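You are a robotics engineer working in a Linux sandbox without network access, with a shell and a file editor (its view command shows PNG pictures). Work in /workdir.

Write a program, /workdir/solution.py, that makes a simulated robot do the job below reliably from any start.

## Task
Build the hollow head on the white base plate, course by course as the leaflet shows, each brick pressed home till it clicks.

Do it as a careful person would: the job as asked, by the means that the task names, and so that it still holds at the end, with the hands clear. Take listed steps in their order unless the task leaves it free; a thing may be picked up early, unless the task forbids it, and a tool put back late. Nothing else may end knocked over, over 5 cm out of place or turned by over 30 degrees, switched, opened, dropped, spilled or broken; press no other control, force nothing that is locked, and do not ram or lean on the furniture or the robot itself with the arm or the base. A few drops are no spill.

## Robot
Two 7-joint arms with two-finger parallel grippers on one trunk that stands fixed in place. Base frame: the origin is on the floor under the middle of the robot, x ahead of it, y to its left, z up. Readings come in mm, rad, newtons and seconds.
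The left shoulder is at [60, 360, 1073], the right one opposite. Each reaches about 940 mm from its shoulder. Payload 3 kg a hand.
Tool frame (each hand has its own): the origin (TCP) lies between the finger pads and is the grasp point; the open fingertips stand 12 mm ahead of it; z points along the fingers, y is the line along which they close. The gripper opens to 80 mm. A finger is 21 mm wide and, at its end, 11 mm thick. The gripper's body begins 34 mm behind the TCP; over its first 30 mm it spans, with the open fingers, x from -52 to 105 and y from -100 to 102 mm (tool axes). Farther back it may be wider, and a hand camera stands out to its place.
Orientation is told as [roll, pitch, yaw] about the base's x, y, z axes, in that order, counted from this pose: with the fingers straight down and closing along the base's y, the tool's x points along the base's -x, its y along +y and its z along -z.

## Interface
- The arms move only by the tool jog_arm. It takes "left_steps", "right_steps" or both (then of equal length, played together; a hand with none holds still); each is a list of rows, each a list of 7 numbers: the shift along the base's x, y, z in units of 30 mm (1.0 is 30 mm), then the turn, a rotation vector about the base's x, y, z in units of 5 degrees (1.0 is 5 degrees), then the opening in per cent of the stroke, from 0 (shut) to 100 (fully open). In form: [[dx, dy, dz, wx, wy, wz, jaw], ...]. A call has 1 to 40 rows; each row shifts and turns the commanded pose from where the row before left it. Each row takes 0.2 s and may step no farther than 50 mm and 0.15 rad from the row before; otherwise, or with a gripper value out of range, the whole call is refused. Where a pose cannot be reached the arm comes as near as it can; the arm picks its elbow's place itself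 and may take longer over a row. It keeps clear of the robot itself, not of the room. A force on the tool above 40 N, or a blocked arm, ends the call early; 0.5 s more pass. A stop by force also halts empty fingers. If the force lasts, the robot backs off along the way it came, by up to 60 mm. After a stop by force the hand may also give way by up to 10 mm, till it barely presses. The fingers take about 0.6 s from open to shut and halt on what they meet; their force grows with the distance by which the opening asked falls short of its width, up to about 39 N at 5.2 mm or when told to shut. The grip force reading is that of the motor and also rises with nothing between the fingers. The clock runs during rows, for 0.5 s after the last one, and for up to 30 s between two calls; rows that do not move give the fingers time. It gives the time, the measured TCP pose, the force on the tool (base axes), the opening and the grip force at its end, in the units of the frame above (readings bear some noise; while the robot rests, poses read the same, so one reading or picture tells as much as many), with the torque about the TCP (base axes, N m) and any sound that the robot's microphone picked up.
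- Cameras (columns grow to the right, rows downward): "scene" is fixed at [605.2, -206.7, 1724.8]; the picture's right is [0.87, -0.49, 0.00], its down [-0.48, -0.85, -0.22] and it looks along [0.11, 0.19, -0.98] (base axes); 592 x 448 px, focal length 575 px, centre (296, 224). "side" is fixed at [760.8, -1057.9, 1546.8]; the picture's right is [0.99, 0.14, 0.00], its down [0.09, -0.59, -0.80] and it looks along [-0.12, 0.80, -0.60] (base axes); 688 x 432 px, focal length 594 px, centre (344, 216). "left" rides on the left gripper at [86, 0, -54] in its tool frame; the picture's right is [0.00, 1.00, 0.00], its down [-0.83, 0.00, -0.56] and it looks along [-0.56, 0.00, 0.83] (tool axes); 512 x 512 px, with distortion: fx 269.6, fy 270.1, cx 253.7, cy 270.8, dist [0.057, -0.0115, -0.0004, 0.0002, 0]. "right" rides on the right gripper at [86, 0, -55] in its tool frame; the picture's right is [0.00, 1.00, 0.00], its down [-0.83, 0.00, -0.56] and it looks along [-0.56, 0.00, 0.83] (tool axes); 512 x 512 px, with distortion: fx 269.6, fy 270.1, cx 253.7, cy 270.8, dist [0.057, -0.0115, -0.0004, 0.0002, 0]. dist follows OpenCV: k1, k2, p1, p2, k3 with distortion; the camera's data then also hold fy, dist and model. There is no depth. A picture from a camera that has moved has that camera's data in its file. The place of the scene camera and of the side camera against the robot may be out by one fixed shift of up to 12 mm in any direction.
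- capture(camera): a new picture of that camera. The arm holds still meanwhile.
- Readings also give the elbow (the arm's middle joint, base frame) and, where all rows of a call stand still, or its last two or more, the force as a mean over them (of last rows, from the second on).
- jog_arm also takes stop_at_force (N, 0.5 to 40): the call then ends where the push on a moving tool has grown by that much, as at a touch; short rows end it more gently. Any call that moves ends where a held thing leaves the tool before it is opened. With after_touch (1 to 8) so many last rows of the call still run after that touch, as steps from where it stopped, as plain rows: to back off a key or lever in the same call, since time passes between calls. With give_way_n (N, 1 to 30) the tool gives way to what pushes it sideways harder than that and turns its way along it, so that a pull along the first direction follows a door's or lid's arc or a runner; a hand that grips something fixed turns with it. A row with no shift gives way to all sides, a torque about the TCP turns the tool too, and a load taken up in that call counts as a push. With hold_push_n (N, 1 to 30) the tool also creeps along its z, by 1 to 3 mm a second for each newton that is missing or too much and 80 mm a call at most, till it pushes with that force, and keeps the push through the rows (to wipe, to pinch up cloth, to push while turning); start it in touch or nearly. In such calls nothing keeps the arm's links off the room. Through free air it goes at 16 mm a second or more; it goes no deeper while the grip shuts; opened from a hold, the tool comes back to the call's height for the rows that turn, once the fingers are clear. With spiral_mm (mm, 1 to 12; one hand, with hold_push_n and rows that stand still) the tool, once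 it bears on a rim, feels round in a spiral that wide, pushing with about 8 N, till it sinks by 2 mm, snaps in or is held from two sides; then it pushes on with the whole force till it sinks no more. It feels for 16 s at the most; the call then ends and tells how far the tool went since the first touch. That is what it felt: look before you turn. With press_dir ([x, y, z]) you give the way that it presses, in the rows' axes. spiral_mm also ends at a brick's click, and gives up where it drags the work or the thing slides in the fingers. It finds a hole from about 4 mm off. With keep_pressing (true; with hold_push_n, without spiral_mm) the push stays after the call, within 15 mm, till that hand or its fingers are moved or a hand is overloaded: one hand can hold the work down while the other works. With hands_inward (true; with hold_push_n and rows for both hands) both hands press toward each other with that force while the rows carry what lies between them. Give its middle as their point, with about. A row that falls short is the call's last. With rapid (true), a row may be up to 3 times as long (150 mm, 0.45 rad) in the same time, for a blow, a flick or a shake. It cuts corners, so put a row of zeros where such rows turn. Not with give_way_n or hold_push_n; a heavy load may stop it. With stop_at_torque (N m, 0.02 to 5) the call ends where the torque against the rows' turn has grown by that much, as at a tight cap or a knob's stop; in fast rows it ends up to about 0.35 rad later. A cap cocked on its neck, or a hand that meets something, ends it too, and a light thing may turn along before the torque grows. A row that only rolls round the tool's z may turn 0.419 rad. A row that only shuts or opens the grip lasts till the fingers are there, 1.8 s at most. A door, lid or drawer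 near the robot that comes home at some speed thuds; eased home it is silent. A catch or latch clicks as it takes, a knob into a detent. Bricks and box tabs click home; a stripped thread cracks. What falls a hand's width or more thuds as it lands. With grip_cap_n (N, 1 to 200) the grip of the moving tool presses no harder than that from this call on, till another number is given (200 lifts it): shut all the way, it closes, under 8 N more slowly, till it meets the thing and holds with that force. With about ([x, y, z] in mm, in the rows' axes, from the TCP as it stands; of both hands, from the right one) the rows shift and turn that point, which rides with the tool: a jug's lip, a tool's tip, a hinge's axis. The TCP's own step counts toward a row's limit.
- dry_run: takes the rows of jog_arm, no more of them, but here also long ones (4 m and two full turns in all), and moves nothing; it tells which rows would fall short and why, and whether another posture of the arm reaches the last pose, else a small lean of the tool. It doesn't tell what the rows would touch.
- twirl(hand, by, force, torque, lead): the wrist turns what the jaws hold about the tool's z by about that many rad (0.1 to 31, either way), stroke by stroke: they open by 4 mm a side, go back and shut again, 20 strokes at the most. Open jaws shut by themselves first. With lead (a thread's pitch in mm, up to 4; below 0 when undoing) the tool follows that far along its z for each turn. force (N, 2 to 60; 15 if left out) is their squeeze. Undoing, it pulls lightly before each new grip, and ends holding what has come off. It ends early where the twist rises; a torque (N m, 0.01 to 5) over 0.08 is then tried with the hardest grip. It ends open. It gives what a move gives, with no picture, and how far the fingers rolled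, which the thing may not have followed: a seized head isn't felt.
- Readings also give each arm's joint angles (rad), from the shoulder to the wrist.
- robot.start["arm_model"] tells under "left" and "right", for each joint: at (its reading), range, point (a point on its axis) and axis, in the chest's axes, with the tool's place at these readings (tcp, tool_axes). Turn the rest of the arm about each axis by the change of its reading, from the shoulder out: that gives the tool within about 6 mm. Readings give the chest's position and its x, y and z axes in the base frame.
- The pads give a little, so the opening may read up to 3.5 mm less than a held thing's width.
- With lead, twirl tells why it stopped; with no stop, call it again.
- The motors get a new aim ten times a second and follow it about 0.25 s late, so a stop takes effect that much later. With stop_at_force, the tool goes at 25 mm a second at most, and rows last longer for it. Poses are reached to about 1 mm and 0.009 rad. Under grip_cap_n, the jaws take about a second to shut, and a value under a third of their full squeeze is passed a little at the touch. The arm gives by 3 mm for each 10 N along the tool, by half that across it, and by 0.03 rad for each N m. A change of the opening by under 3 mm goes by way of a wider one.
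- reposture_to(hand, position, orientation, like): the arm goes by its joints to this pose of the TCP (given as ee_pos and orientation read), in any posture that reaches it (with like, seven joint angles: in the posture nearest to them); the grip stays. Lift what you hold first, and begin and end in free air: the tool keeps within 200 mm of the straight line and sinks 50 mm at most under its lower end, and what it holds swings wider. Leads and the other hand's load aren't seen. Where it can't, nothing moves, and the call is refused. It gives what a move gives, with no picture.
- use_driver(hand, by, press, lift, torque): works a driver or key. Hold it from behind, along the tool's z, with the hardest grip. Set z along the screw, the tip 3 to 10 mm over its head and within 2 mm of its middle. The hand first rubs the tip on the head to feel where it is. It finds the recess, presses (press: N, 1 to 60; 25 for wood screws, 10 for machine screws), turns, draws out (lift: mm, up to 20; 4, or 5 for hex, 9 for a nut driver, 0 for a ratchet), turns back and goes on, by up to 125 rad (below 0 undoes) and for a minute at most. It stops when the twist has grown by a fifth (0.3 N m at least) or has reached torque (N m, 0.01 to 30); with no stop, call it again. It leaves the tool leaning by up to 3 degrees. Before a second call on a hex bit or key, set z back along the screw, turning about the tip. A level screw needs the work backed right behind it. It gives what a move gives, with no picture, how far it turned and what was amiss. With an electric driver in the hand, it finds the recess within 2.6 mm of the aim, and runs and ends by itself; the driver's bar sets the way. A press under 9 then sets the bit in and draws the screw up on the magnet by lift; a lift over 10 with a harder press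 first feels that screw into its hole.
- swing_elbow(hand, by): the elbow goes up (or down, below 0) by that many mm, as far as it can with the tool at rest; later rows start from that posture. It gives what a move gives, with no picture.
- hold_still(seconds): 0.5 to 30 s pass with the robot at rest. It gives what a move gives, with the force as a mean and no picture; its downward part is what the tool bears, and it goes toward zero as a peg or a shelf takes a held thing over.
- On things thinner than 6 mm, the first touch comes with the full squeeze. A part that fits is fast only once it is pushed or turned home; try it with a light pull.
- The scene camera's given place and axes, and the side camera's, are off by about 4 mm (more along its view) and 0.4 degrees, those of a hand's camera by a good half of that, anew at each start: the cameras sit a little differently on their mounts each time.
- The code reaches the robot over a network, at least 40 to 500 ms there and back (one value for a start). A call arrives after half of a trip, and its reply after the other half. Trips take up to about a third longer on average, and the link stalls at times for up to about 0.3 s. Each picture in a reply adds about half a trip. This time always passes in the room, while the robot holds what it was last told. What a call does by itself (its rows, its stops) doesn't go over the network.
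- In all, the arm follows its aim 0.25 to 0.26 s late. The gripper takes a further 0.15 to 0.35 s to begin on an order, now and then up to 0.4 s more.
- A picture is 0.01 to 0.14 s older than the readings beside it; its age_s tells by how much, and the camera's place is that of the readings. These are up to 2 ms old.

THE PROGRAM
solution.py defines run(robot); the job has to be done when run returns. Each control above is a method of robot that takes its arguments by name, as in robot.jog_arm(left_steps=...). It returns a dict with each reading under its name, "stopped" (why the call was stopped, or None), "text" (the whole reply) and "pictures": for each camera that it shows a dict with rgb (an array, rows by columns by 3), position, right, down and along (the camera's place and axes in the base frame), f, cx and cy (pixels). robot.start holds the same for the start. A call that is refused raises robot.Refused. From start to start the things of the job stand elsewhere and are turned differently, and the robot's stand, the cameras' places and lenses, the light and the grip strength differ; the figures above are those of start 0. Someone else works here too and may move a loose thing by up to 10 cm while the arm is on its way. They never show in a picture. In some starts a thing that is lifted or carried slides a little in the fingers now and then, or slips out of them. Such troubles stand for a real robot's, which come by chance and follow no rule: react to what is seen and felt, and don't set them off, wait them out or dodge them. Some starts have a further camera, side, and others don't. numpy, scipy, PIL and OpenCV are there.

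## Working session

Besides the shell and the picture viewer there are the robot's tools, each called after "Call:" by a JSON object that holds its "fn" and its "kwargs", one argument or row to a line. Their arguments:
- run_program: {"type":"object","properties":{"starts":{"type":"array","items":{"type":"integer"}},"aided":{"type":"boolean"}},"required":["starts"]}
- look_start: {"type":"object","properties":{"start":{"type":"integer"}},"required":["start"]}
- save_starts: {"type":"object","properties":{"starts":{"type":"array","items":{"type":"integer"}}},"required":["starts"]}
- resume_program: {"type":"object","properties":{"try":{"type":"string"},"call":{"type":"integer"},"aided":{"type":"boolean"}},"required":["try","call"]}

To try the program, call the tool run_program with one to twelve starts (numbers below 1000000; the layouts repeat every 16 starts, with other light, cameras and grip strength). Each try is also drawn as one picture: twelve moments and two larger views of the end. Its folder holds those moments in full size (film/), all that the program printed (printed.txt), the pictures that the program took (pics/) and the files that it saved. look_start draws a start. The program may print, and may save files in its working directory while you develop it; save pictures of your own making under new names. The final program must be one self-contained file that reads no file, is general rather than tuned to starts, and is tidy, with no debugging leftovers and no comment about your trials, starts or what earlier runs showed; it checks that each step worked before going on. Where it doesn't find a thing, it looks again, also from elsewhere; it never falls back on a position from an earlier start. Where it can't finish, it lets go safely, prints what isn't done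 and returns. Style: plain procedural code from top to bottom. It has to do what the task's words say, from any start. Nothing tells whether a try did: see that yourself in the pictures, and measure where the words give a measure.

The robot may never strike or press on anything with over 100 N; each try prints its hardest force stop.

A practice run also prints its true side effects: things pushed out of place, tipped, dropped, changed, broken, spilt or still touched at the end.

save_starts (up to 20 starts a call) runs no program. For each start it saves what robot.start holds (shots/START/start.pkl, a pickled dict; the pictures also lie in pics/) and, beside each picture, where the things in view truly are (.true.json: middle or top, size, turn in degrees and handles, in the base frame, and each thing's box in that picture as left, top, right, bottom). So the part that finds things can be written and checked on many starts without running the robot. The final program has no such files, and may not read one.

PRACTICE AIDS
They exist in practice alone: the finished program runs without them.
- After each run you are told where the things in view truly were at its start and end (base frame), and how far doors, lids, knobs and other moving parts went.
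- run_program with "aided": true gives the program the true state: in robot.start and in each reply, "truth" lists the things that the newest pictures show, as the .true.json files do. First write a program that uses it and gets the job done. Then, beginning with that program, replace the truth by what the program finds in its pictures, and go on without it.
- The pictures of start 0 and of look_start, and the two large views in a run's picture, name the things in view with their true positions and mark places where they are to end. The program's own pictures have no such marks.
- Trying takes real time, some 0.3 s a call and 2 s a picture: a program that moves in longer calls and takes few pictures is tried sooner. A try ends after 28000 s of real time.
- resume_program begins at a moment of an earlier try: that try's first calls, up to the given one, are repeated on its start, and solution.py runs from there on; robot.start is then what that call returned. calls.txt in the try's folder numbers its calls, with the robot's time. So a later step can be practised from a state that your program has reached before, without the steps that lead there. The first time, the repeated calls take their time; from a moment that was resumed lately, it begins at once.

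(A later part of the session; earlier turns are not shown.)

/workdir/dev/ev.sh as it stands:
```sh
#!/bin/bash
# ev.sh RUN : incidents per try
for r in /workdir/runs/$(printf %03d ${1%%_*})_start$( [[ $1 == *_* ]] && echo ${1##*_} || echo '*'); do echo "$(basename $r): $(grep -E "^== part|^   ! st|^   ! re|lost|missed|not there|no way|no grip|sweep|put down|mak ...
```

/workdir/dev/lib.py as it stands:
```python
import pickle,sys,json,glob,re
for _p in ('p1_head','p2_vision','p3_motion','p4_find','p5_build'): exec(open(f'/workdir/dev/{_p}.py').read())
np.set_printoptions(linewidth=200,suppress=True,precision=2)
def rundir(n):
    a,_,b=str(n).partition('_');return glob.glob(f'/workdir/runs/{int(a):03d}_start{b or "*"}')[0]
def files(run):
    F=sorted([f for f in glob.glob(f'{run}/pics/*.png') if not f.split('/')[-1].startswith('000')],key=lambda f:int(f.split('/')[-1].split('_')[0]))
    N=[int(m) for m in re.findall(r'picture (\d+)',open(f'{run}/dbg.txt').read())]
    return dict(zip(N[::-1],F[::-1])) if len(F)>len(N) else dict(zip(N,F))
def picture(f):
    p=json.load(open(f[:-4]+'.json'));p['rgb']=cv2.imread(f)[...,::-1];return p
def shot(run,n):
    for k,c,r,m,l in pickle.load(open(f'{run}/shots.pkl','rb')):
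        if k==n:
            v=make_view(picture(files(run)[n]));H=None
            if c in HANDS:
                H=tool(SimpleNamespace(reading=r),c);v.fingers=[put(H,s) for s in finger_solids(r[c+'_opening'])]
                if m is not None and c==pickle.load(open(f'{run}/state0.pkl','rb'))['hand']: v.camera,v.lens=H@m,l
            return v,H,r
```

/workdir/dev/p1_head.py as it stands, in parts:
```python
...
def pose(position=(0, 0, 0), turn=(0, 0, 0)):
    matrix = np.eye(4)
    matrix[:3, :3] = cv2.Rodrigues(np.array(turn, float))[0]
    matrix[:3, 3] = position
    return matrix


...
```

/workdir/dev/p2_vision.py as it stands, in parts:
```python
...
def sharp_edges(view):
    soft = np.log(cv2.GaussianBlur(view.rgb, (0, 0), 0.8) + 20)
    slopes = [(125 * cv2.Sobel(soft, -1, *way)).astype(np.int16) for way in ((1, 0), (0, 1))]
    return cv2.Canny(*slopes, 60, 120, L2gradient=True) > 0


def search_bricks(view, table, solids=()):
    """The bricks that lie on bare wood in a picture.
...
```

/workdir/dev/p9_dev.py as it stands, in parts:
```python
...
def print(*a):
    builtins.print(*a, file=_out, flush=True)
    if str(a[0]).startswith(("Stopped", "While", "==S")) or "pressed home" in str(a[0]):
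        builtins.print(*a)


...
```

Call:
{"fn": "run_program", "kwargs": {
  "starts": [104,105,107,109,110,111,112,115,125,141,120,123],
  "aided": true
}}

```text
start 104: the program ran to its end; ended at 1228 s after 604 calls; force stops 0; side effects: none; picture: runs/028_start104/film.png
truly, at the start (base frame, mm): white base plate middle [654.0, -65.0, 742.0], turned -54.0 degrees; black two-by-four brick middle [746.0, -252.0, 746.0], turned 140.0 degrees; yellow two-by-four brick middle [503.0, 127.0, 746.0], turned 83.0 degrees; black two-by-four brick middle [730.0, -208.0, 746.0], turned 51.0 degrees; black two-by-four brick middle [804.0, -265.0, 746.0], turned 170.0 degrees; black two-by-six brick middle [568.0, 148.0, 746.0], turned 28.0 degrees; black two-by-six brick middle [727.0, -139.0, 746.0], turned 68.0 degrees; black two-by-six brick middle [554.0, 241.0, 746.0], turned -57.0 degrees; black two-by-six brick middle [674.0, -232.0, 746.0], turned -177.0 degrees; black two-by-four brick middle [816.0, -177.0, 746.0], turned 130.0 degrees; black two-by-four brick middle [501.0, -24.0, 746.0], turned -29.0 degrees; black two-by-four brick middle [585.0, 77.0, 746.0], turned -171.0 degrees; yellow two-by-two brick middle [525.0, 80.0, 746.0], turned -44.0 degrees; black two-by-two brick middle [507.0, 202.0, 746.0], turned -82.0 degrees; yellow two-by-two brick middle [785.0, -113.0, 746.0], turned -38.0 degrees; black two-by-four brick middle [525.0, 12.0, 746.0], turned -45.0 degrees
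truly, at the end (base frame, mm): white base plate middle [651.0, -63.0, 742.0], turned -56.0 degrees; black two-by-four brick middle [637.0, -43.0, 768.0], turned -146.0 degrees; yellow two-by-four brick middle [631.0, -77.0, 749.0], turned -56.0 degrees; black two-by-four brick middle [664.0, -83.0, 749.0], turned 34.0 degrees; black two-by-four brick middle [631.0, -77.0, 778.0], turned 124.0 degrees; black two-by-six brick middle [658.0, -88.0, 758.0], turned 34.0 degrees; black two-by-six brick middle [627.0, -70.0, 758.0], turned -56.0 degrees; black two-by-six brick middle [644.0, -39.0, 758.0], turned -146.0 degrees; black two-by-six brick middle [675.0, -57.0, 758.0], turned 124.0 degrees; black two-by-four brick middle [671.0, -50.0, 768.0], turned 124.0 degrees; black two-by-four brick middle [637.0, -43.0, 749.0], turned 34.0 degrees; black two-by-four brick middle [671.0, -50.0, 778.0], turned 124.0 degrees; yellow two-by-two brick middle [640.0, -90.0, 768.0], turned -57.0 degrees; black two-by-two brick middle [631.0, -77.0, 768.0], turned -146.0 degrees; yellow two-by-two brick middle [622.0, -63.0, 768.0], turned -56.0 degrees; black two-by-four brick middle [671.0, -50.0, 749.0], turned -56.0 degrees
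18 of 18 bricks are pressed home.

start 105: the program ran to its end; ended at 929 s after 563 calls; force stops 0; side effects: none; picture: runs/028_start105/film.png
truly, at the start (base frame, mm): white base plate middle [659.0, 127.0, 742.0], turned -47.0 degrees; black two-by-four brick middle [747.0, -21.0, 746.0], turned 150.0 degrees; yellow two-by-four brick middle [559.0, 362.0, 746.0], turned 161.0 degrees; black two-by-four brick middle [841.0, -94.0, 746.0], turned -170.0 degrees; black two-by-four brick middle [802.0, -54.0, 746.0], turned 27.0 degrees; black two-by-six brick middle [613.0, 318.0, 746.0], turned -162.0 degrees; black two-by-six brick middle [722.0, 56.0, 746.0], turned -93.0 degrees; black two-by-six brick middle [517.0, 419.0, 746.0], turned -174.0 degrees; black two-by-six brick middle [660.0, 5.0, 746.0], turned -49.0 degrees; black two-by-four brick middle [795.0, 130.0, 746.0], turned -140.0 degrees; black two-by-four brick middle [599.0, 45.0, 746.0], turned 152.0 degrees; black two-by-four brick middle [551.0, 167.0, 746.0], turned -74.0 degrees; yellow two-by-two brick middle [458.0, 204.0, 746.0], turned -119.0 degrees; black two-by-two brick middle [551.0, 301.0, 746.0], turned -149.0 degrees; yellow two-by-two brick middle [761.0, 197.0, 746.0], turned 66.0 degrees; black two-by-four brick middle [508.0, 226.0, 746.0], turned 62.0 degrees
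truly, at the end (base frame, mm): white base plate middle [654.0, 127.0, 742.0], turned -46.0 degrees; black two-by-four brick middle [671.0, 143.0, 768.0], turned 134.0 degrees; yellow two-by-four brick middle [636.0, 110.0, 749.0], turned 134.0 degrees; black two-by-four brick middle [671.0, 143.0, 778.0], turned 134.0 degrees; black two-by-four brick middle [636.0, 110.0, 778.0], turned -46.0 degrees; black two-by-six brick middle [643.0, 150.0, 758.0], turned -136.0 degrees; black two-by-six brick middle [631.0, 116.0, 758.0], turned -46.0 degrees; black two-by-six brick middle [665.0, 104.0, 758.0], turned -136.0 degrees; black two-by-six brick middle [677.0, 138.0, 758.0], turned -46.0 degrees; black two-by-four brick middle [670.0, 109.0, 749.0], turned -136.0 degrees; black two-by-four brick middle [671.0, 143.0, 749.0], turned 134.0 degrees; black two-by-four brick middle [637.0, 144.0, 749.0], turned 44.0 degrees; yellow two-by-two brick middle [625.0, 122.0, 768.0], turned -46.0 degrees; black two-by-two brick middle [636.0, 110.0, 768.0], turned 134.0 degrees; yellow two-by-two brick middle [647.0, 99.0, 768.0], turned 134.0 degrees; black two-by-four brick middle [637.0, 144.0, 768.0], turned 44.0 degrees
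18 of 18 bricks are pressed home.

start 107: the program ran to its end; ended at 954 s after 515 calls; force stops 0; side effects: none; picture: runs/028_start107/film.png
truly, at the start (base frame, mm): white base plate middle [602.0, 28.0, 742.0], turned 165.0 degrees; black two-by-four brick middle [661.0, -249.0, 746.0], turned -30.0 degrees; yellow two-by-four brick middle [360.0, 275.0, 746.0], turned -50.0 degrees; black two-by-four brick middle [704.0, -202.0, 746.0], turned -53.0 degrees; black two-by-four brick middle [727.0, -27.0, 746.0], turned 120.0 degrees; black two-by-six brick middle [521.0, 186.0, 746.0], turned 107.0 degrees; black two-by-six brick middle [649.0, -98.0, 746.0], turned -41.0 degrees; black two-by-six brick middle [454.0, 330.0, 746.0], turned 169.0 degrees; black two-by-six brick middle [585.0, -166.0, 746.0], turned -31.0 degrees; black two-by-four brick middle [766.0, -81.0, 746.0], turned 46.0 degrees; black two-by-four brick middle [407.0, 9.0, 746.0], turned -178.0 degrees; black two-by-four brick middle [468.0, 219.0, 746.0], turned -53.0 degrees; yellow two-by-two brick middle [404.0, 72.0, 746.0], turned 109.0 degrees; black two-by-two brick middle [423.0, 196.0, 746.0], turned 26.0 degrees; yellow two-by-two brick middle [614.0, -123.0, 746.0], turned -138.0 degrees; black two-by-four brick middle [327.0, 113.0, 746.0], turned 27.0 degrees
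truly, at the end (base frame, mm): white base plate middle [547.0, 24.0, 742.0], turned 165.0 degrees; black two-by-four brick middle [540.0, 1.0, 778.0], turned -15.0 degrees; yellow two-by-four brick middle [540.0, 1.0, 749.0], turned -15.0 degrees; black two-by-four brick middle [570.0, 18.0, 768.0], turned -105.0 degrees; black two-by-four brick middle [524.0, 31.0, 749.0], turned 75.0 degrees; black two-by-six brick middle [561.0, 45.0, 758.0], turned 165.0 degrees; black two-by-six brick middle [533.0, 3.0, 758.0], turned -15.0 degrees; black two-by-six brick middle [568.0, 10.0, 758.0], turned 75.0 degrees; black two-by-six brick middle [526.0, 38.0, 758.0], turned -105.0 degrees; black two-by-four brick middle [524.0, 31.0, 768.0], turned 75.0 degrees; black two-by-four brick middle [553.0, 47.0, 749.0], turned 165.0 degrees; black two-by-four brick middle [570.0, 18.0, 749.0], turned -105.0 degrees; yellow two-by-two brick middle [525.0, 5.0, 768.0], turned 75.0 degrees; black two-by-two brick middle [540.0, 1.0, 768.0], turned 75.0 degrees; yellow two-by-two brick middle [556.0, -3.0, 768.0], turned 165.0 degrees; black two-by-four brick middle [553.0, 47.0, 768.0], turned -15.0 degrees
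18 of 18 bricks are pressed home.

start 109: the program ran to its end; ended at 1890 s after 961 calls; force stops 0; side effects: none; picture: runs/028_start109/film.png
truly, at the start (base frame, mm): white base plate middle [336.0, -324.0, 742.0], turned 135.0 degrees; black two-by-four brick middle [433.0, -635.0, 746.0], turned -172.0 degrees; yellow two-by-four brick middle [475.0, -113.0, 746.0], turned -11.0 degrees; black two-by-four brick middle [352.0, -564.0, 746.0], turned -46.0 degrees; black two-by-four brick middle [438.0, -572.0, 746.0], turned -40.0 degrees; black two-by-six brick middle [576.0, -191.0, 746.0], turned -30.0 degrees; black two-by-six brick middle [470.0, -392.0, 746.0], turned -77.0 degrees; black two-by-six brick middle [525.0, -84.0, 746.0], turned 113.0 degrees; black two-by-six brick middle [393.0, -507.0, 746.0], turned -51.0 degrees; black two-by-four brick middle [463.0, -527.0, 746.0], turned -171.0 degrees; black two-by-four brick middle [398.0, -197.0, 746.0], turned -66.0 degrees; black two-by-four brick middle [501.0, -172.0, 746.0], turned -79.0 degrees; yellow two-by-two brick middle [295.0, -176.0, 746.0], turned -85.0 degrees; black two-by-two brick middle [351.0, -59.0, 746.0], turned -67.0 degrees; yellow two-by-two brick middle [341.0, -471.0, 746.0], turned 73.0 degrees; black two-by-four brick middle [404.0, -111.0, 746.0], turned -88.0 degrees
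truly, at the end (base frame, mm): white base plate middle [329.0, -321.0, 742.0], turned 130.0 degrees; black two-by-four brick middle [433.0, -635.0, 746.0], turned -172.0 degrees; yellow two-by-four brick middle [311.0, -337.0, 749.0], turned -50.0 degrees; black two-by-four brick middle [313.0, -303.0, 768.0], turned -140.0 degrees; black two-by-four brick middle [402.0, -241.0, 746.0], turned -43.0 degrees; black two-by-six brick middle [338.0, -345.0, 758.0], turned -140.0 degrees; black two-by-six brick middle [352.0, -312.0, 758.0], turned -50.0 degrees; black two-by-six brick middle [305.0, -331.0, 758.0], turned 130.0 degrees; black two-by-six brick middle [320.0, -298.0, 758.0], turned -140.0 degrees; black two-by-four brick middle [344.0, -340.0, 768.0], turned -140.0 degrees; black two-by-four brick middle [347.0, -306.0, 749.0], turned 130.0 degrees; black two-by-four brick middle [344.0, -340.0, 749.0], turned -140.0 degrees; yellow two-by-two brick middle [300.0, -325.0, 768.0], turned -140.0 degrees; black two-by-two brick middle [311.0, -337.0, 768.0], turned -50.0 degrees; yellow two-by-two brick middle [321.0, -349.0, 768.0], turned 40.0 degrees; black two-by-four brick middle [313.0, -303.0, 749.0], turned -140.0 degrees
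Stopped: a black 2 x 4 brick would not click.
14 of 18 bricks are pressed home.

start 110: the program ran to its end; ended at 862 s after 527 calls; force stops 2, the hardest at 40 N; side effects: none; picture: runs/028_start110/film.png
truly, at the start (base frame, mm): white base plate middle [561.0, -38.0, 742.0], turned -38.0 degrees; black two-by-four brick middle [652.0, -130.0, 746.0], turned -137.0 degrees; yellow two-by-four brick middle [457.0, 219.0, 746.0], turned -65.0 degrees; black two-by-four brick middle [694.0, -159.0, 746.0], turned -171.0 degrees; black two-by-four brick middle [802.0, -132.0, 746.0], turned -36.0 degrees; black two-by-six brick middle [502.0, 248.0, 746.0], turned -41.0 degrees; black two-by-six brick middle [707.0, -32.0, 746.0], turned -19.0 degrees; black two-by-six brick middle [376.0, 229.0, 746.0], turned 44.0 degrees; black two-by-six brick middle [589.0, -154.0, 746.0], turned -128.0 degrees; black two-by-four brick middle [752.0, -161.0, 746.0], turned -121.0 degrees; black two-by-four brick middle [565.0, 77.0, 746.0], turned -39.0 degrees; black two-by-four brick middle [590.0, 153.0, 746.0], turned -72.0 degrees; yellow two-by-two brick middle [440.0, 157.0, 746.0], turned 127.0 degrees; black two-by-two brick middle [386.0, 189.0, 746.0], turned 2.0 degrees; yellow two-by-two brick middle [681.0, 28.0, 746.0], turned -2.0 degrees; black two-by-four brick middle [450.0, 104.0, 746.0], turned -52.0 degrees
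truly, at the end (base frame, mm): white base plate middle [559.0, -39.0, 742.0], turned -41.0 degrees; black two-by-four brick middle [540.0, -23.0, 749.0], turned -131.0 degrees; yellow two-by-four brick middle [543.0, -57.0, 749.0], turned 139.0 degrees; black two-by-four brick middle [574.0, -20.0, 768.0], turned 139.0 degrees; black two-by-four brick middle [543.0, -57.0, 778.0], turned -41.0 degrees; black two-by-six brick middle [572.0, -60.0, 758.0], turned -131.0 degrees; black two-by-six brick middle [580.0, -26.0, 758.0], turned -41.0 degrees; black two-by-six brick middle [546.0, -17.0, 758.0], turned 49.0 degrees; black two-by-six brick middle [537.0, -52.0, 758.0], turned 139.0 degrees; black two-by-four brick middle [540.0, -23.0, 768.0], turned -131.0 degrees; black two-by-four brick middle [574.0, -20.0, 749.0], turned -41.0 degrees; black two-by-four brick middle [590.0, 153.0, 746.0], turned -72.0 degrees; yellow two-by-two brick middle [531.0, -46.0, 768.0], turned 139.0 degrees; black two-by-two brick middle [543.0, -57.0, 768.0], turned -131.0 degrees; yellow two-by-two brick middle [555.0, -67.0, 768.0], turned -41.0 degrees; black two-by-four brick middle [577.0, -54.0, 768.0], turned -131.0 degrees
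Stopped: no black 2 x 4 brick could be taken.
15 of 18 bricks are pressed home.

start 111: the program ran to its end; ended at 1055 s after 595 calls; force stops 0; side effects: none; picture: runs/028_start111/film.png
truly, at the start (base frame, mm): white base plate middle [570.0, 83.0, 742.0], turned 36.0 degrees; black two-by-four brick middle [716.0, -119.0, 746.0], turned 122.0 degrees; yellow two-by-four brick middle [509.0, 387.0, 746.0], turned -55.0 degrees; black two-by-four brick middle [794.0, -141.0, 746.0], turned -166.0 degrees; black two-by-four brick middle [868.0, 32.0, 746.0], turned -109.0 degrees; black two-by-six brick middle [631.0, 257.0, 746.0], turned -4.0 degrees; black two-by-six brick middle [684.0, 130.0, 746.0], turned 48.0 degrees; black two-by-six brick middle [555.0, 346.0, 746.0], turned 32.0 degrees; black two-by-six brick middle [662.0, -52.0, 746.0], turned 120.0 degrees; black two-by-four brick middle [779.0, -33.0, 746.0], turned 90.0 degrees; black two-by-four brick middle [571.0, 230.0, 746.0], turned -12.0 degrees; black two-by-four brick middle [496.0, 242.0, 746.0], turned -16.0 degrees; yellow two-by-two brick middle [446.0, 218.0, 746.0], turned -114.0 degrees; black two-by-two brick middle [456.0, 342.0, 746.0], turned 10.0 degrees; yellow two-by-two brick middle [631.0, 14.0, 746.0], turned 93.0 degrees; black two-by-four brick middle [493.0, 142.0, 746.0], turned -40.0 degrees
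truly, at the end (base frame, mm): white base plate middle [565.0, 86.0, 742.0], turned 33.0 degrees; black two-by-four brick middle [585.0, 99.0, 768.0], turned 123.0 degrees; yellow two-by-four brick middle [578.0, 66.0, 749.0], turned 33.0 degrees; black two-by-four brick middle [552.0, 106.0, 778.0], turned -147.0 degrees; black two-by-four brick middle [578.0, 66.0, 778.0], turned 33.0 degrees; black two-by-six brick middle [541.0, 80.0, 758.0], turned -57.0 degrees; black two-by-six brick middle [571.0, 62.0, 758.0], turned 33.0 degrees; black two-by-six brick middle [590.0, 93.0, 758.0], turned -57.0 degrees; black two-by-six brick middle [559.0, 111.0, 758.0], turned -147.0 degrees; black two-by-four brick middle [545.0, 73.0, 768.0], turned 123.0 degrees; black two-by-four brick middle [545.0, 73.0, 749.0], turned -57.0 degrees; black two-by-four brick middle [585.0, 99.0, 749.0], turned -57.0 degrees; yellow two-by-two brick middle [592.0, 75.0, 768.0], turned -147.0 degrees; black two-by-two brick middle [578.0, 66.0, 768.0], turned 33.0 degrees; yellow two-by-two brick middle [565.0, 57.0, 768.0], turned 33.0 degrees; black two-by-four brick middle [552.0, 106.0, 749.0], turned 33.0 degrees
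18 of 18 bricks are pressed home.

start 112: the program ran to its end; ended at 1220 s after 659 calls; force stops 1, the hardest at 40 N; side effects: none; picture: runs/028_start112/film.png
truly, at the start (base frame, mm): white base plate middle [637.0, -100.0, 742.0], turned -43.0 degrees; black two-by-four brick middle [749.0, -267.0, 746.0], turned 108.0 degrees; yellow two-by-four brick middle [574.0, 106.0, 746.0], turned -97.0 degrees; black two-by-four brick middle [802.0, -309.0, 746.0], turned 10.0 degrees; black two-by-four brick middle [843.0, -155.0, 746.0], turned -121.0 degrees; black two-by-six brick middle [621.0, 29.0, 746.0], turned 50.0 degrees; black two-by-six brick middle [751.0, -168.0, 746.0], turned 50.0 degrees; black two-by-six brick middle [565.0, 179.0, 746.0], turned -21.0 degrees; black two-by-six brick middle [701.0, -219.0, 746.0], turned -48.0 degrees; black two-by-four brick middle [759.0, -70.0, 746.0], turned 102.0 degrees; black two-by-four brick middle [539.0, -11.0, 746.0], turned -159.0 degrees; black two-by-four brick middle [502.0, 87.0, 746.0], turned -3.0 degrees; yellow two-by-two brick middle [481.0, -37.0, 746.0], turned -175.0 degrees; black two-by-two brick middle [417.0, 108.0, 746.0], turned 137.0 degrees; yellow two-by-two brick middle [703.0, 6.0, 746.0], turned 82.0 degrees; black two-by-four brick middle [483.0, 38.0, 746.0], turned -59.0 degrees
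truly, at the end (base frame, mm): white base plate middle [640.0, -102.0, 742.0], turned -45.0 degrees; black two-by-four brick middle [657.0, -85.0, 768.0], turned 135.0 degrees; yellow two-by-four brick middle [623.0, -119.0, 749.0], turned 135.0 degrees; black two-by-four brick middle [623.0, -119.0, 778.0], turned -45.0 degrees; black two-by-four brick middle [657.0, -85.0, 778.0], turned 135.0 degrees; black two-by-six brick middle [617.0, -113.0, 758.0], turned -45.0 degrees; black two-by-six brick middle [663.0, -91.0, 758.0], turned -45.0 degrees; black two-by-six brick middle [651.0, -125.0, 758.0], turned 45.0 degrees; black two-by-six brick middle [629.0, -79.0, 758.0], turned 45.0 degrees; black two-by-four brick middle [657.0, -85.0, 749.0], turned -45.0 degrees; black two-by-four brick middle [623.0, -85.0, 749.0], turned -135.0 degrees; black two-by-four brick middle [657.0, -119.0, 768.0], turned 45.0 degrees; yellow two-by-two brick middle [634.0, -130.0, 768.0], turned -135.0 degrees; black two-by-two brick middle [623.0, -119.0, 768.0], turned 45.0 degrees; yellow two-by-two brick middle [612.0, -108.0, 768.0], turned 135.0 degrees; black two-by-four brick middle [623.0, -85.0, 768.0], turned -135.0 degrees
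18 of 18 bricks are pressed home.

start 115: the program ran to its end; ended at 1000 s after 569 calls; force stops 0; side effects: none; picture: runs/028_start115/film.png
truly, at the start (base frame, mm): white base plate middle [541.0, -14.0, 742.0], turned -56.0 degrees; black two-by-four brick middle [735.0, -182.0, 746.0], turned 99.0 degrees; yellow two-by-four brick middle [389.0, 277.0, 746.0], turned 29.0 degrees; black two-by-four brick middle [644.0, -226.0, 746.0], turned 127.0 degrees; black two-by-four brick middle [829.0, -73.0, 746.0], turned -95.0 degrees; black two-by-six brick middle [621.0, 207.0, 746.0], turned 162.0 degrees; black two-by-six brick middle [610.0, -163.0, 746.0], turned -46.0 degrees; black two-by-six brick middle [481.0, 283.0, 746.0], turned 164.0 degrees; black two-by-six brick middle [638.0, -115.0, 746.0], turned 80.0 degrees; black two-by-four brick middle [744.0, -22.0, 746.0], turned 89.0 degrees; black two-by-four brick middle [583.0, 91.0, 746.0], turned 173.0 degrees; black two-by-four brick middle [532.0, 221.0, 746.0], turned -60.0 degrees; yellow two-by-two brick middle [348.0, 113.0, 746.0], turned 55.0 degrees; black two-by-two brick middle [288.0, 205.0, 746.0], turned -107.0 degrees; yellow two-by-two brick middle [664.0, -48.0, 746.0], turned 110.0 degrees; black two-by-four brick middle [403.0, 74.0, 746.0], turned -70.0 degrees
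truly, at the end (base frame, mm): white base plate middle [539.0, -7.0, 742.0], turned -57.0 degrees; black two-by-four brick middle [552.0, -28.0, 768.0], turned 33.0 degrees; yellow two-by-four brick middle [519.0, -20.0, 749.0], turned 123.0 degrees; black two-by-four brick middle [526.0, 13.0, 768.0], turned -147.0 degrees; black two-by-four brick middle [559.0, 6.0, 778.0], turned -57.0 degrees; black two-by-six brick middle [545.0, -32.0, 758.0], turned -147.0 degrees; black two-by-six brick middle [563.0, -1.0, 758.0], turned 123.0 degrees; black two-by-six brick middle [533.0, 17.0, 758.0], turned -147.0 degrees; black two-by-six brick middle [514.0, -13.0, 758.0], turned 123.0 degrees; black two-by-four brick middle [552.0, -28.0, 749.0], turned 33.0 degrees; black two-by-four brick middle [559.0, 6.0, 749.0], turned -57.0 degrees; black two-by-four brick middle [559.0, 6.0, 768.0], turned -57.0 degrees; yellow two-by-two brick middle [527.0, -34.0, 768.0], turned 32.0 degrees; black two-by-two brick middle [519.0, -20.0, 768.0], turned -57.0 degrees; yellow two-by-two brick middle [510.0, -7.0, 768.0], turned 123.0 degrees; black two-by-four brick middle [526.0, 13.0, 749.0], turned -147.0 degrees
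18 of 18 bricks are pressed home.

start 125: the program ran to its end; ended at 1254 s after 698 calls; force stops 1, the hardest at 40 N; side effects: none; picture: runs/028_start125/film.png
truly, at the start (base frame, mm): white base plate middle [335.0, -325.0, 742.0], turned 135.0 degrees; black two-by-four brick middle [433.0, -635.0, 746.0], turned -172.0 degrees; yellow two-by-four brick middle [475.0, -114.0, 746.0], turned -11.0 degrees; black two-by-four brick middle [351.0, -564.0, 746.0], turned -46.0 degrees; black two-by-four brick middle [438.0, -572.0, 746.0], turned -40.0 degrees; black two-by-six brick middle [576.0, -192.0, 746.0], turned -30.0 degrees; black two-by-six brick middle [469.0, -392.0, 746.0], turned -77.0 degrees; black two-by-six brick middle [525.0, -84.0, 746.0], turned 113.0 degrees; black two-by-six brick middle [392.0, -507.0, 746.0], turned -51.0 degrees; black two-by-four brick middle [463.0, -527.0, 746.0], turned -171.0 degrees; black two-by-four brick middle [398.0, -197.0, 746.0], turned -66.0 degrees; black two-by-four brick middle [501.0, -172.0, 746.0], turned -79.0 degrees; yellow two-by-two brick middle [295.0, -176.0, 746.0], turned -86.0 degrees; black two-by-two brick middle [351.0, -59.0, 746.0], turned -67.0 degrees; yellow two-by-two brick middle [341.0, -472.0, 746.0], turned 73.0 degrees; black two-by-four brick middle [404.0, -111.0, 746.0], turned -88.0 degrees
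truly, at the end (base frame, mm): white base plate middle [337.0, -324.0, 742.0], turned 135.0 degrees; black two-by-four brick middle [433.0, -635.0, 746.0], turned -172.0 degrees; yellow two-by-four brick middle [320.0, -342.0, 749.0], turned -45.0 degrees; black two-by-four brick middle [393.0, -226.0, 746.0], turned -126.0 degrees; black two-by-four brick middle [438.0, -572.0, 746.0], turned -40.0 degrees; black two-by-six brick middle [348.0, -347.0, 758.0], turned -135.0 degrees; black two-by-six brick middle [360.0, -313.0, 758.0], turned -45.0 degrees; black two-by-six brick middle [314.0, -336.0, 758.0], turned 135.0 degrees; black two-by-six brick middle [326.0, -302.0, 758.0], turned -135.0 degrees; black two-by-four brick middle [320.0, -308.0, 768.0], turned -135.0 degrees; black two-by-four brick middle [354.0, -307.0, 749.0], turned -45.0 degrees; yellow two-by-two brick middle [295.0, -176.0, 746.0], turned -86.0 degrees; black two-by-two brick middle [351.0, -59.0, 746.0], turned -67.0 degrees; yellow two-by-two brick middle [341.0, -472.0, 746.0], turned 73.0 degrees; black two-by-four brick middle [354.0, -307.0, 768.0], turned -45.0 degrees; yellow two-by-three brick middle [328.0, -215.0, 746.0], turned -115.0 degrees
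Stopped: a black 2 x 4 brick would not click.
10 of 18 bricks are pressed home.

start 141: the program ran to its end; ended at 1972 s after 974 calls; force stops 0; side effects: none; picture: runs/028_start141/film.png
truly, at the start (base frame, mm): white base plate middle [336.0, -324.0, 742.0], turned 135.0 degrees; black two-by-four brick middle [433.0, -635.0, 746.0], turned -172.0 degrees; yellow two-by-four brick middle [475.0, -113.0, 746.0], turned -11.0 degrees; black two-by-four brick middle [352.0, -564.0, 746.0], turned -46.0 degrees; black two-by-four brick middle [438.0, -572.0, 746.0], turned -40.0 degrees; black two-by-six brick middle [576.0, -191.0, 746.0], turned -30.0 degrees; black two-by-six brick middle [470.0, -392.0, 746.0], turned -77.0 degrees; black two-by-six brick middle [525.0, -84.0, 746.0], turned 113.0 degrees; black two-by-six brick middle [393.0, -507.0, 746.0], turned -51.0 degrees; black two-by-four brick middle [463.0, -527.0, 746.0], turned -171.0 degrees; black two-by-four brick middle [398.0, -197.0, 746.0], turned -66.0 degrees; black two-by-four brick middle [501.0, -172.0, 746.0], turned -79.0 degrees; yellow two-by-two brick middle [295.0, -176.0, 746.0], turned -85.0 degrees; black two-by-two brick middle [351.0, -59.0, 746.0], turned -67.0 degrees; yellow two-by-two brick middle [341.0, -471.0, 746.0], turned 73.0 degrees; black two-by-four brick middle [404.0, -111.0, 746.0], turned -88.0 degrees
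truly, at the end (base frame, mm): white base plate middle [330.0, -320.0, 742.0], turned 131.0 degrees; black two-by-four brick middle [400.0, -241.0, 746.0], turned -40.0 degrees; yellow two-by-four brick middle [312.0, -335.0, 749.0], turned -49.0 degrees; black two-by-four brick middle [346.0, -338.0, 768.0], turned -139.0 degrees; black two-by-four brick middle [312.0, -335.0, 778.0], turned -49.0 degrees; black two-by-six brick middle [340.0, -343.0, 758.0], turned -139.0 degrees; black two-by-six brick middle [354.0, -310.0, 758.0], turned -49.0 degrees; black two-by-six brick middle [307.0, -329.0, 758.0], turned 131.0 degrees; black two-by-six brick middle [321.0, -296.0, 758.0], turned -139.0 degrees; black two-by-four brick middle [314.0, -302.0, 768.0], turned -139.0 degrees; black two-by-four brick middle [348.0, -304.0, 749.0], turned -49.0 degrees; black two-by-four brick middle [346.0, -338.0, 749.0], turned -139.0 degrees; yellow two-by-two brick middle [302.0, -323.0, 768.0], turned -139.0 degrees; black two-by-two brick middle [312.0, -335.0, 768.0], turned -49.0 degrees; yellow two-by-two brick middle [323.0, -347.0, 768.0], turned 41.0 degrees; black two-by-four brick middle [314.0, -302.0, 749.0], turned -139.0 degrees
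Stopped: a black 2 x 4 brick would not click.
15 of 18 bricks are pressed home.

start 120: the program ran to its end; ended at 946 s after 552 calls; force stops 0; side effects: none; picture: runs/028_start120/film.png
truly, at the start (base frame, mm): white base plate middle [654.0, -65.0, 742.0], turned -54.0 degrees; black two-by-four brick middle [746.0, -252.0, 746.0], turned 140.0 degrees; yellow two-by-four brick middle [503.0, 127.0, 746.0], turned 83.0 degrees; black two-by-four brick middle [730.0, -208.0, 746.0], turned 51.0 degrees; black two-by-four brick middle [804.0, -265.0, 746.0], turned 170.0 degrees; black two-by-six brick middle [568.0, 148.0, 746.0], turned 28.0 degrees; black two-by-six brick middle [727.0, -139.0, 746.0], turned 68.0 degrees; black two-by-six brick middle [554.0, 241.0, 746.0], turned -57.0 degrees; black two-by-six brick middle [674.0, -232.0, 746.0], turned -177.0 degrees; black two-by-four brick middle [816.0, -177.0, 746.0], turned 130.0 degrees; black two-by-four brick middle [501.0, -24.0, 746.0], turned -29.0 degrees; black two-by-four brick middle [585.0, 77.0, 746.0], turned -171.0 degrees; yellow two-by-two brick middle [525.0, 80.0, 746.0], turned -44.0 degrees; black two-by-two brick middle [507.0, 202.0, 746.0], turned -82.0 degrees; yellow two-by-two brick middle [785.0, -113.0, 746.0], turned -38.0 degrees; black two-by-four brick middle [525.0, 12.0, 746.0], turned -45.0 degrees
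truly, at the end (base frame, mm): white base plate middle [653.0, -70.0, 742.0], turned -57.0 degrees; black two-by-four brick middle [640.0, -50.0, 768.0], turned -147.0 degrees; yellow two-by-four brick middle [633.0, -83.0, 749.0], turned -56.0 degrees; black two-by-four brick middle [667.0, -90.0, 749.0], turned 33.0 degrees; black two-by-four brick middle [667.0, -90.0, 768.0], turned -147.0 degrees; black two-by-six brick middle [660.0, -94.0, 758.0], turned 33.0 degrees; black two-by-six brick middle [629.0, -76.0, 758.0], turned -57.0 degrees; black two-by-six brick middle [647.0, -45.0, 758.0], turned -147.0 degrees; black two-by-six brick middle [678.0, -63.0, 758.0], turned 123.0 degrees; black two-by-four brick middle [674.0, -56.0, 768.0], turned 123.0 degrees; black two-by-four brick middle [640.0, -50.0, 749.0], turned 33.0 degrees; black two-by-four brick middle [674.0, -56.0, 778.0], turned 123.0 degrees; yellow two-by-two brick middle [642.0, -96.0, 768.0], turned -57.0 degrees; black two-by-two brick middle [633.0, -83.0, 768.0], turned -147.0 degrees; yellow two-by-two brick middle [625.0, -69.0, 768.0], turned -57.0 degrees; black two-by-four brick middle [673.0, -56.0, 749.0], turned -57.0 degrees
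18 of 18 bricks are pressed home.

start 123: the program ran to its end; ended at 1131 s after 598 calls; force stops 0; side effects: none; picture: runs/028_start123/film.png
truly, at the start (base frame, mm): white base plate middle [602.0, 28.0, 742.0], turned 165.0 degrees; black two-by-four brick middle [661.0, -249.0, 746.0], turned -30.0 degrees; yellow two-by-four brick middle [360.0, 275.0, 746.0], turned -50.0 degrees; black two-by-four brick middle [704.0, -202.0, 746.0], turned -53.0 degrees; black two-by-four brick middle [727.0, -27.0, 746.0], turned 120.0 degrees; black two-by-six brick middle [521.0, 186.0, 746.0], turned 107.0 degrees; black two-by-six brick middle [649.0, -98.0, 746.0], turned -41.0 degrees; black two-by-six brick middle [454.0, 330.0, 746.0], turned 169.0 degrees; black two-by-six brick middle [585.0, -166.0, 746.0], turned -31.0 degrees; black two-by-four brick middle [766.0, -81.0, 746.0], turned 46.0 degrees; black two-by-four brick middle [407.0, 9.0, 746.0], turned -178.0 degrees; black two-by-four brick middle [468.0, 219.0, 746.0], turned -53.0 degrees; yellow two-by-two brick middle [404.0, 72.0, 746.0], turned 109.0 degrees; black two-by-two brick middle [423.0, 196.0, 746.0], turned 26.0 degrees; yellow two-by-two brick middle [614.0, -123.0, 746.0], turned -138.0 degrees; black two-by-four brick middle [327.0, 113.0, 746.0], turned 27.0 degrees
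truly, at the end (base frame, mm): white base plate middle [597.0, 30.0, 742.0], turned 167.0 degrees; black two-by-four brick middle [592.0, 7.0, 778.0], turned -13.0 degrees; yellow two-by-four brick middle [592.0, 7.0, 749.0], turned -13.0 degrees; black two-by-four brick middle [620.0, 25.0, 768.0], turned -103.0 degrees; black two-by-four brick middle [602.0, 54.0, 749.0], turned 167.0 degrees; black two-by-six brick middle [610.0, 52.0, 758.0], turned 167.0 degrees; black two-by-six brick middle [584.0, 9.0, 758.0], turned -13.0 degrees; black two-by-six brick middle [619.0, 17.0, 758.0], turned 77.0 degrees; black two-by-six brick middle [575.0, 43.0, 758.0], turned -103.0 degrees; black two-by-four brick middle [574.0, 36.0, 768.0], turned -103.0 degrees; black two-by-four brick middle [574.0, 36.0, 749.0], turned 77.0 degrees; black two-by-four brick middle [620.0, 25.0, 749.0], turned -103.0 degrees; yellow two-by-two brick middle [607.0, 3.0, 768.0], turned 77.0 degrees; black two-by-two brick middle [592.0, 7.0, 768.0], turned 77.0 degrees; yellow two-by-two brick middle [576.0, 11.0, 768.0], turned 167.0 degrees; black two-by-four brick middle [602.0, 54.0, 768.0], turned -13.0 degrees
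18 of 18 bricks are pressed home.
```

```bash
cd /workdir/dev; sed -i "s/s\/ \*unfold.\*\/unfold\//s\/ *unfold.*\/U\/; s\/.*! reach.*meet the other.*\/Rother\/; s\/.*! reach.*body.*\/Rbody\/; s\/.*! reach.*\/R\/; s\/ *lost it.*\/lost\//" ev.sh; ./ev.sh 28; grep -h "^left" ../runs/028*/dbg.txt | head -12
```

```text
028_start104: [7] put [14] SLIP lost   missed 0.0 [15] put [17] 18 of 18 bricks are pressed home. 
028_start105: [12] put [14] put [15] put [16] put [17] 18 of 18 bricks are pressed home. 
028_start107: [9] put [10] put [14] put [15] put [17] 18 of 18 bricks are pressed home. 
028_start109: U Rother [0] U Rother Rother U Rother put Rother U Rother Rother U Rother put Rother U U [1] U   missed 0.0 [2] Rother [3] U Rother U Rother U [5] put U [6] put U Rother U Rother U [7] put U Rother U Rother Rother U [8] U [9] put U Rother U Rother Rother U [10] put U Rother U Rother Rother U [11] U Rother Rother U Rother Rother U [12] put touch U Rother U Rother [13] U U [14] put U Rother U Rother U Rother Rother U Rother Rother U Rother Rother U Rother Rother U Rother Rother U Rother Rother U R
028_start110: [0] U [1] F40c [6] F40c [12] put [15] gone   sweep gone   sweep gone   sweep gone Stopped: no black 2 x 4 brick could be taken. 15 of 18 bricks are pressed home. 
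028_start111: [9] put [10] put [14] put [15] put [17] 18 of 18 bricks are pressed home. 
028_start112: [0] lost put [2] gone gone gone [13] U [15] put F40c [17] 18 of 18 bricks are pressed home. 
028_start115: [0] U gone gone gone [5] gone [7] put [15] put [17] 18 of 18 bricks are pressed home. 
028_start120: [7] put [15] put [17] 18 of 18 bricks are pressed home. 
028_start123: [2] caught   regrip [9] put [10] put [14] put [15] gone   sweep put [17] 18 of 18 bricks are pressed home. 
028_start125: U Rother Rother [1] Rother U U [2] Rother U Rother Rother U [3] U Rother U Rother Rother U F40c [4]   missed 0.0 U [5] put U [6] put U Rother U Rother Rother U [7] put U Rother U Rother Rother U [8] U [9] put U Rother U Rother [10] put U U U Rother U Rother Rother U Rother Rother U Rother Rother U Rother Rother U Rother Rother U Rother Rother U Rother Rother U Rother Rother U Rother Rother U Rother Rother U Rother put Rother U U U U Rother U Rother Rother U Rother Rother U Rother Rother U Rother
028_start141: U Rother [0] U Rother Rother U Rother put Rother U U [1] U [2] Rother U Rother U [3] U Rother U Rother [4] U [5] Rother U put U [6] put U Rother [7] put U Rother U Rother U [8] U [9] put U Rother U Rother Rother U [10] put U Rother Rother U Rother Rother U [11] U Rother U Rother Rother Rother U Rother Rother U Rother Rother U [12] put U Rother U Rother Rother U [13] U Rother U [14] put U [15] put U U U Rother U Rother U Rother U Rother U Rother U Rother Rother U Rother Rother U Rother Rother U R
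left 185 [1.32 2.42 3.37] [-0.03 -0.05  0.11]
left 176 [1.3  2.49 3.35] [ 0.22 -0.07  0.07]
left 185 [0.82 1.54 2.19] [-0.12 -0.05  0.01]
left 452 [  3.96 182.03 327.56] [-3.85  2.62  5.03]
left 137 [1.62 2.85 3.95] [-0.1  -0.02  0.04]
left 172 [1.3  2.29 3.34] [-0.01  0.07 -0.04]
left 175 [1.73 3.31 5.25] [ 0.1   0.05 -0.  ]
left 163 [1.4  2.43 3.41] [ 0.03 -0.13  0.13]
left 157 [1.23 2.07 3.01] [-0.16 -0.04  0.04]
left 183 [1.38 2.4  3.52] [ 0.08 -0.06  0.01]
left 363 [  2.68 190.96 255.91] [  3.14 -15.75 -29.63]
left 449 [  2.18 179.79 261.03] [  3.48 -13.46 -25.19]
```

```bash
cd /workdir/dev; grep -v "^   plate\|press \|    off\|settled\|picture\|adjust\|eased\|chest\|right_elbow" ../runs/028_start125/dbg.txt | cut -c1-190 | sed 's/out of reach, approached as far as the arm can: //' | head -70
```

```text
   elbow [-134.8, 450.3, 1317.2] [0.227, -0.939, -0.534, 2.644, -0.431, 1.382, -0.023]
   elbow [-103.1, 311.2, 1352.6] [-0.332, -0.801, -0.094, 2.663, -0.072, 1.278, -0.379] [-0.89  1.02 -0.26  0.    0.    0.  ] : [-0.314, -0.332, 0.0, 2.443, 0.0, 1.028, -0.314]
   elbow [-129.6, -272.9, 1325.2] [-0.611, -0.913, -0.475, 2.653, -0.379, 1.361, -0.833]
   elbow [-19.1, -207.9, 1349.4] [-1.121, -0.806, -0.07, 2.669, -0.052, 1.279, -1.154] [ 0.92 -0.45  0.22  0.    0.    0.  ] -207.9, 1349.4]
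right hand row 1
   unfold [-0.332, -0.803, -0.096, 2.667, -0.072, 1.276, -0.377] [ 340.2  494.4 1111.9]
    now [1.131, 0.134, 0.047, 1.789, -0.003, 1.222, 0.002] [ 290.9 -194.2 1113.3]
search plate (array([ 337. , -326. ,  742.9]), np.float64(136.0))
   leaflet score 1.3784881234169006
leaflet [ 548.19 -450.44  739.7 ] -92.8 {'scene': array([-9.,  0.,  0.]), 'side': array([-12.,  -3.,   0.])}
search plate (array([ 337. , -326. ,  742.9]), np.float64(136.0))
   ! reach row 6 (row 6: the arm would meet the other arm; short by 8.0 mm and 0.105 rad)
   short [-1.23 -7.25 -1.66  0.04 -0.01 -0.1 ]
   ! reach row 5 (row 5: the arm would meet the other arm; short by 14.0 mm and 0.105 rad)
   short [-26.55 -15.56  -3.16   0.12  -0.19  -0.  ]
   leaflet score 0.9483683407306671
leaflet [ 543.18 -451.4   739.27] -93.0 {'scene': array([-10.52,   1.55,   0.  ]), 'side': array([-13.52,  -1.45,   0.  ])}
== part 0 yellow 4 call 29 t 59.8 loose 18 17:12:17
  seen yellow 4 [ 474.83 -113.42] 169.5 0.49
  gripped left 34.0 14.7 38.0 [ -0.    -0.24 -15.03] 0
  plate [ 335.38 -324.61] -45.05 end -0.18000000000000327
   ! None click
  clicked; bias [ 0.02 -0.  ]
== part 1 black 4 call 55 t 111.5 loose 17 17:13:19
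   ! reach row 5 (row 5: the arm would meet the other arm; short by 6.0 mm and 0.0 rad)
   short [-24.52  65.12 138.6    0.     0.    -0.  ]
   unfold [0.339, 0.833, 1.148, 1.635, -0.805, 1.216, 0.878] [ 292.2 -268.   974.3]
  seen black 4 [ 398.4  -196.34] 113.2 0.37
   unfold [-0.185, 0.646, 1.52, 1.751, -0.658, 1.398, 0.304] [ 370.7 -153.8 1114.3]
    now [1.154, 0.131, 0.038, 1.796, -0.01, 1.213, 0.009] [ 283.6 -197.1 1112.7]
  gripped left 34.0 14.6 38.0 [  0.09  -0.07 -15.83] 0
  plate [ 335.08 -324.51] -44.98 end 0.41999999999999726
   ! None click
  clicked; bias [0.05 0.01]
== part 2 black 4 call 86 t 166.6 loose 16 17:14:24
  seen black 4 [ 403.84 -110.08] 91.5 0.28
  gripped left 34.0 14.8 38.1 [ -0.53  -0.25 -15.63] 0
   ! reach row 11 (row 11: the arm would meet the other arm; short by 10.0 mm and 0.035 rad)
   short [ -3.43 -10.09  -1.13  -0.     0.    -0.03]
   unfold [0.112, 1.161, 1.824, 1.691, -1.124, 1.754, -0.429] [ 254.5 -209.4 1114.4]
    now [1.159, 0.133, 0.03, 1.792, -0.002, 1.22, 0.005] [ 284.  -196.2 1112.6]
   ! reach row 3 (row 3: the arm would meet the other arm; short by 20.0 mm and 0.07 rad)
   short [  10.47 -118.09 -214.63    0.      0.     -0.84]
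   ! reach row 1 (row 1: the arm would meet the other arm; short by 34.0 mm and 0.122 rad)
   short [  49.1  -127.75 -213.93    0.      0.     -0.84]
   unfold [0.487, 0.171, 0.77, 1.798, -0.127, 1.22, -0.215] [ 272.9 -199.6 1113.3]
    now [1.08, 0.134, 0.115, 1.789, -0.019, 1.223, 0.007] [ 283.8 -196.7 1112.8]
  plate [ 333.61 -322.96] -44.79 end 0.6999999999999975
   ! None click
  clicked; bias [-0.    0.04]
== part 3 black 4 call 132 t 248.3 loose 15 17:15:43
  seen black 4 [ 500.98 -171.59] 101.3 0.48
  gripped left 34.0 14.7 38.0 [  0.28  -0.43 -14.83] 0
   unfold [-0.335, 0.717, 1.56, 1.74, -0.721, 1.435, -0.035] [ 445.9 -101.3 1113.9]
    now [1.136, 0.133, 0.056, 1.792, -0.005, 1.22, 0.002] [ 282.9 -196.5 1113. ]
   ! reach row 3 (row 3: the arm would meet the other arm; short by 34.0 mm and 0.122 rad)
   short [  11.89 -124.85 -229.63   -0.     -0.     -0.9 ]
   unfold [0.609, 0.164, 0.635, 1.789, -0.103, 1.223, -0.185] [ 275.8 -200.5 1112.4]
    now [1.089, 0.131, 0.105, 1.794, -0.012, 1.218, 0.009] [ 283.4 -196.4 1113.3]
   ! reach row 3 (row 3: the arm would meet the other arm; short by 32.0 mm and 0.105 rad)
   short [  12.19 -123.75 -228.43    0.      0.     -0.88]
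   ! reach row 1 (row 1: the arm would meet the other arm; short by 38.0 mm and 0.122 rad)
   short [  50.96 -134.62 -228.63    0.      0.     -0.89]
   unfold [0.424, 0.188, 0.845, 1.791, -0.152, 1.227, -0.161] [ 273.1 -200.5 1113.8]
    now [1.157, 0.131, 0.035, 1.792, -0.003, 1.22, 0.002] [ 283.1 -196.6 1113. ]
  plate [ 335.22 -324.03] -45.02 end 0.4599999999999973
   ! stopped in row 3 (left hand): the force on the tool passed its limit at 40 N (the readings are from after the stop); the commanded pose is now the measured one click
  clicked; bias [0.06 0.03]
== part 4 black 6 call 161 t 304.1 loose 14 17:16:42
  seen black 6 [525.19 -83.33] 112.5 0.46
```

```bash
cd /workdir/dev; awk '/== part 15/,0' ../runs/028_start110/dbg.txt | grep -v "^   plate\|chest\|elbow" | cut -c1-150 | head -40; for s in 110 112 115 123; do echo $s $(grep -B1 "not there" ../runs/028_start$s/dbg.txt | grep picture | awk '{print $2}'); done; grep -B6 -A8 "lost it" ../runs/028_start112/dbg.txt | cut -c1-150
```

```text
== part 15 black 4 call 509 t 802.5 loose 3 17:25:49
  picture 511 right
   not there
  sweep
  picture 513 scene
  picture 514 side
   short [ 3.92 -1.28 -2.96  0.   -0.    0.  ]
  picture 516 right
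   not there
  sweep
  picture 518 scene
  picture 519 side
  picture 521 right
   not there
  sweep
  picture 523 scene
  picture 524 side
  picture 526 right
   not there
Stopped: no black 2 x 4 brick could be taken.
   short [ 1.74  2.46 -2.7  -0.    0.    0.  ]
left 137 [1.62 2.85 3.95] [-0.1  -0.02  0.04]
Not done: step 8, black 2 x 4 brick.
Not done: step 9, yellow 2 x 3 brick.
Not done: step 9, yellow 2 x 3 brick.
15 of 18 bricks are pressed home.
110 511 516 521 526
112 123 125 127
115 33 35 37 181
123 513
== part 0 yellow 4 call 29 t 59.2 loose 18 17:12:40
  picture 31 right
  seen yellow 4 [574.35 106.09] 81.8 0.45
   settled 1 [ 0.55 -0.11  0.19] [-2.27 -1.69 -1.2 ]
  gripped right 34.0 15.1 22.2 [ -0.36  -0.46 -15.41] 0
   short [ 4.11 -3.1  -2.21  0.    0.    0.  ]
  lost it [ 668.8 -130.9  817. ]
  picture 40 right
   plate [ 0.09  0.08 -0.02] [1.66 0.16 1.23] [1.   1.   1.   0.91 0.96] 684 0.15
  picture 42 right
   plate [-0.03  0.23 -0.07] [ 0.48  0.04 -0.58] [1.   1.   0.   0.91 0.94] 405 0.2
  picture 44 right
   plate [-0.35 -0.44  0.07] [-3.49  1.47  0.38] [1.   1.   1.   0.89 0.98] 688 0.18
  picture 46 right
   plate [0.3  0.42 0.05] [-0.45 -0.74 -0.16] [1.   1.   1.   0.87 0.97] 669 0.16
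```

```bash
cd /workdir/dev; cat > y5.py <<'E'
exec(open('/workdir/dev/lib.py').read())
I=[]
for a in sys.argv[1:]:
    r,n=a.split(':');v,H,_=shot(rundir(r),int(n))
    sl=np.s_[130:380,130:380]
    e=sharp_edges(v)
    I.append(np.vstack([cv2.resize(x,(375,375),interpolation=cv2.INTER_CUBIC) for x in (v.rgb[...,::-1][sl].astype('u1'),cv2.cvtColor((e[sl]*255).astype('u1'),cv2.COLOR_GRAY2BGR))]))
    VERB=1;print(a,v.wood,[(b.colour,b.length,b.pose[:2,3].round()) for b in search_bricks(v,740.)])
cv2.imwrite('/workdir/view/a.png',np.hstack(I))
E
python3 y5.py 28_110:511 28_112:123 28_115:33 28_115:181 28_123:513
```

```text
fit 7 0 black 4 1.4679607582385057
reject 3 0 (2.936495780944824, 2.292667865753174) True 0.37333333333333335 1.4736842105263157
fit 3 0 black 4 2.039087688802171
fit 3 1.5 black 4 1.0993106660361343
28_110:511 0.42 [('black', 4, array([589., 153.]))]
fit 7 0 yellow 2 1.218016281477642
fit 7 0 yellow 3 0.8802111023602873
fit 7 0 yellow 3 0.4820079137895791
fit 7 0 black 4 0.47835890829593214
fit 7 0 black 4 0.6900246077424226
fit 7 0 black 4 0.31585825847047533
fit 3 0 yellow 2 1.2580485013090172
fit 3 0 yellow 3 0.7801120004061193
fit 3 0 yellow 3 0.4431287482237604
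fit 3 0 black 4 0.39471089664318426
fit 3 0 black 4 0.2845520994383724
fit 3 0 black 4 0.2503652291018911
fit 3 1.5 black 4 2.2521300179721524
fit 3 1.5 black 4 0.5005773496581574
fit 3 1.5 black 4 0.5578133531282948
fit 3 1.5 black 4 0.39104044589288456
fit 3 0.4 yellow 2 0.4551220634992002
fit 3 0.4 yellow 3 0.5151641125568146
fit 3 0.4 yellow 3 0.23409813063462048
28_112:123 0.44 [('black', 6, array([621.,  29.])), ('black', 4, array([555.,  47.])), ('black', 4, array([502.,  87.])), ('black', 4, array([483.,  38.])), ('black', 4, array([578., -44.])), ('yellow', 3, array([ 537., -108.])), ('yellow', 3, array([516., -69.])), ('yellow', 2, array([480., -36.]))]
28_115:33 0.34 [('black', 6, array([620., 207.]))]
fit 7 0 black 6 1.172215847866263
fit 3 0 black 6 1.172215847866263
reject 3 1.5 (1.9342306852340698, 1.0111007690429688) True 0.6136363636363636 1.875
fit 3 1.5 black 6 1.1488418366773114
28_115:181 0.34 [('black', 6, array([ 611., -165.])), ('black', 4, array([ 643., -225.]))]
28_123:513 0.38 []
```

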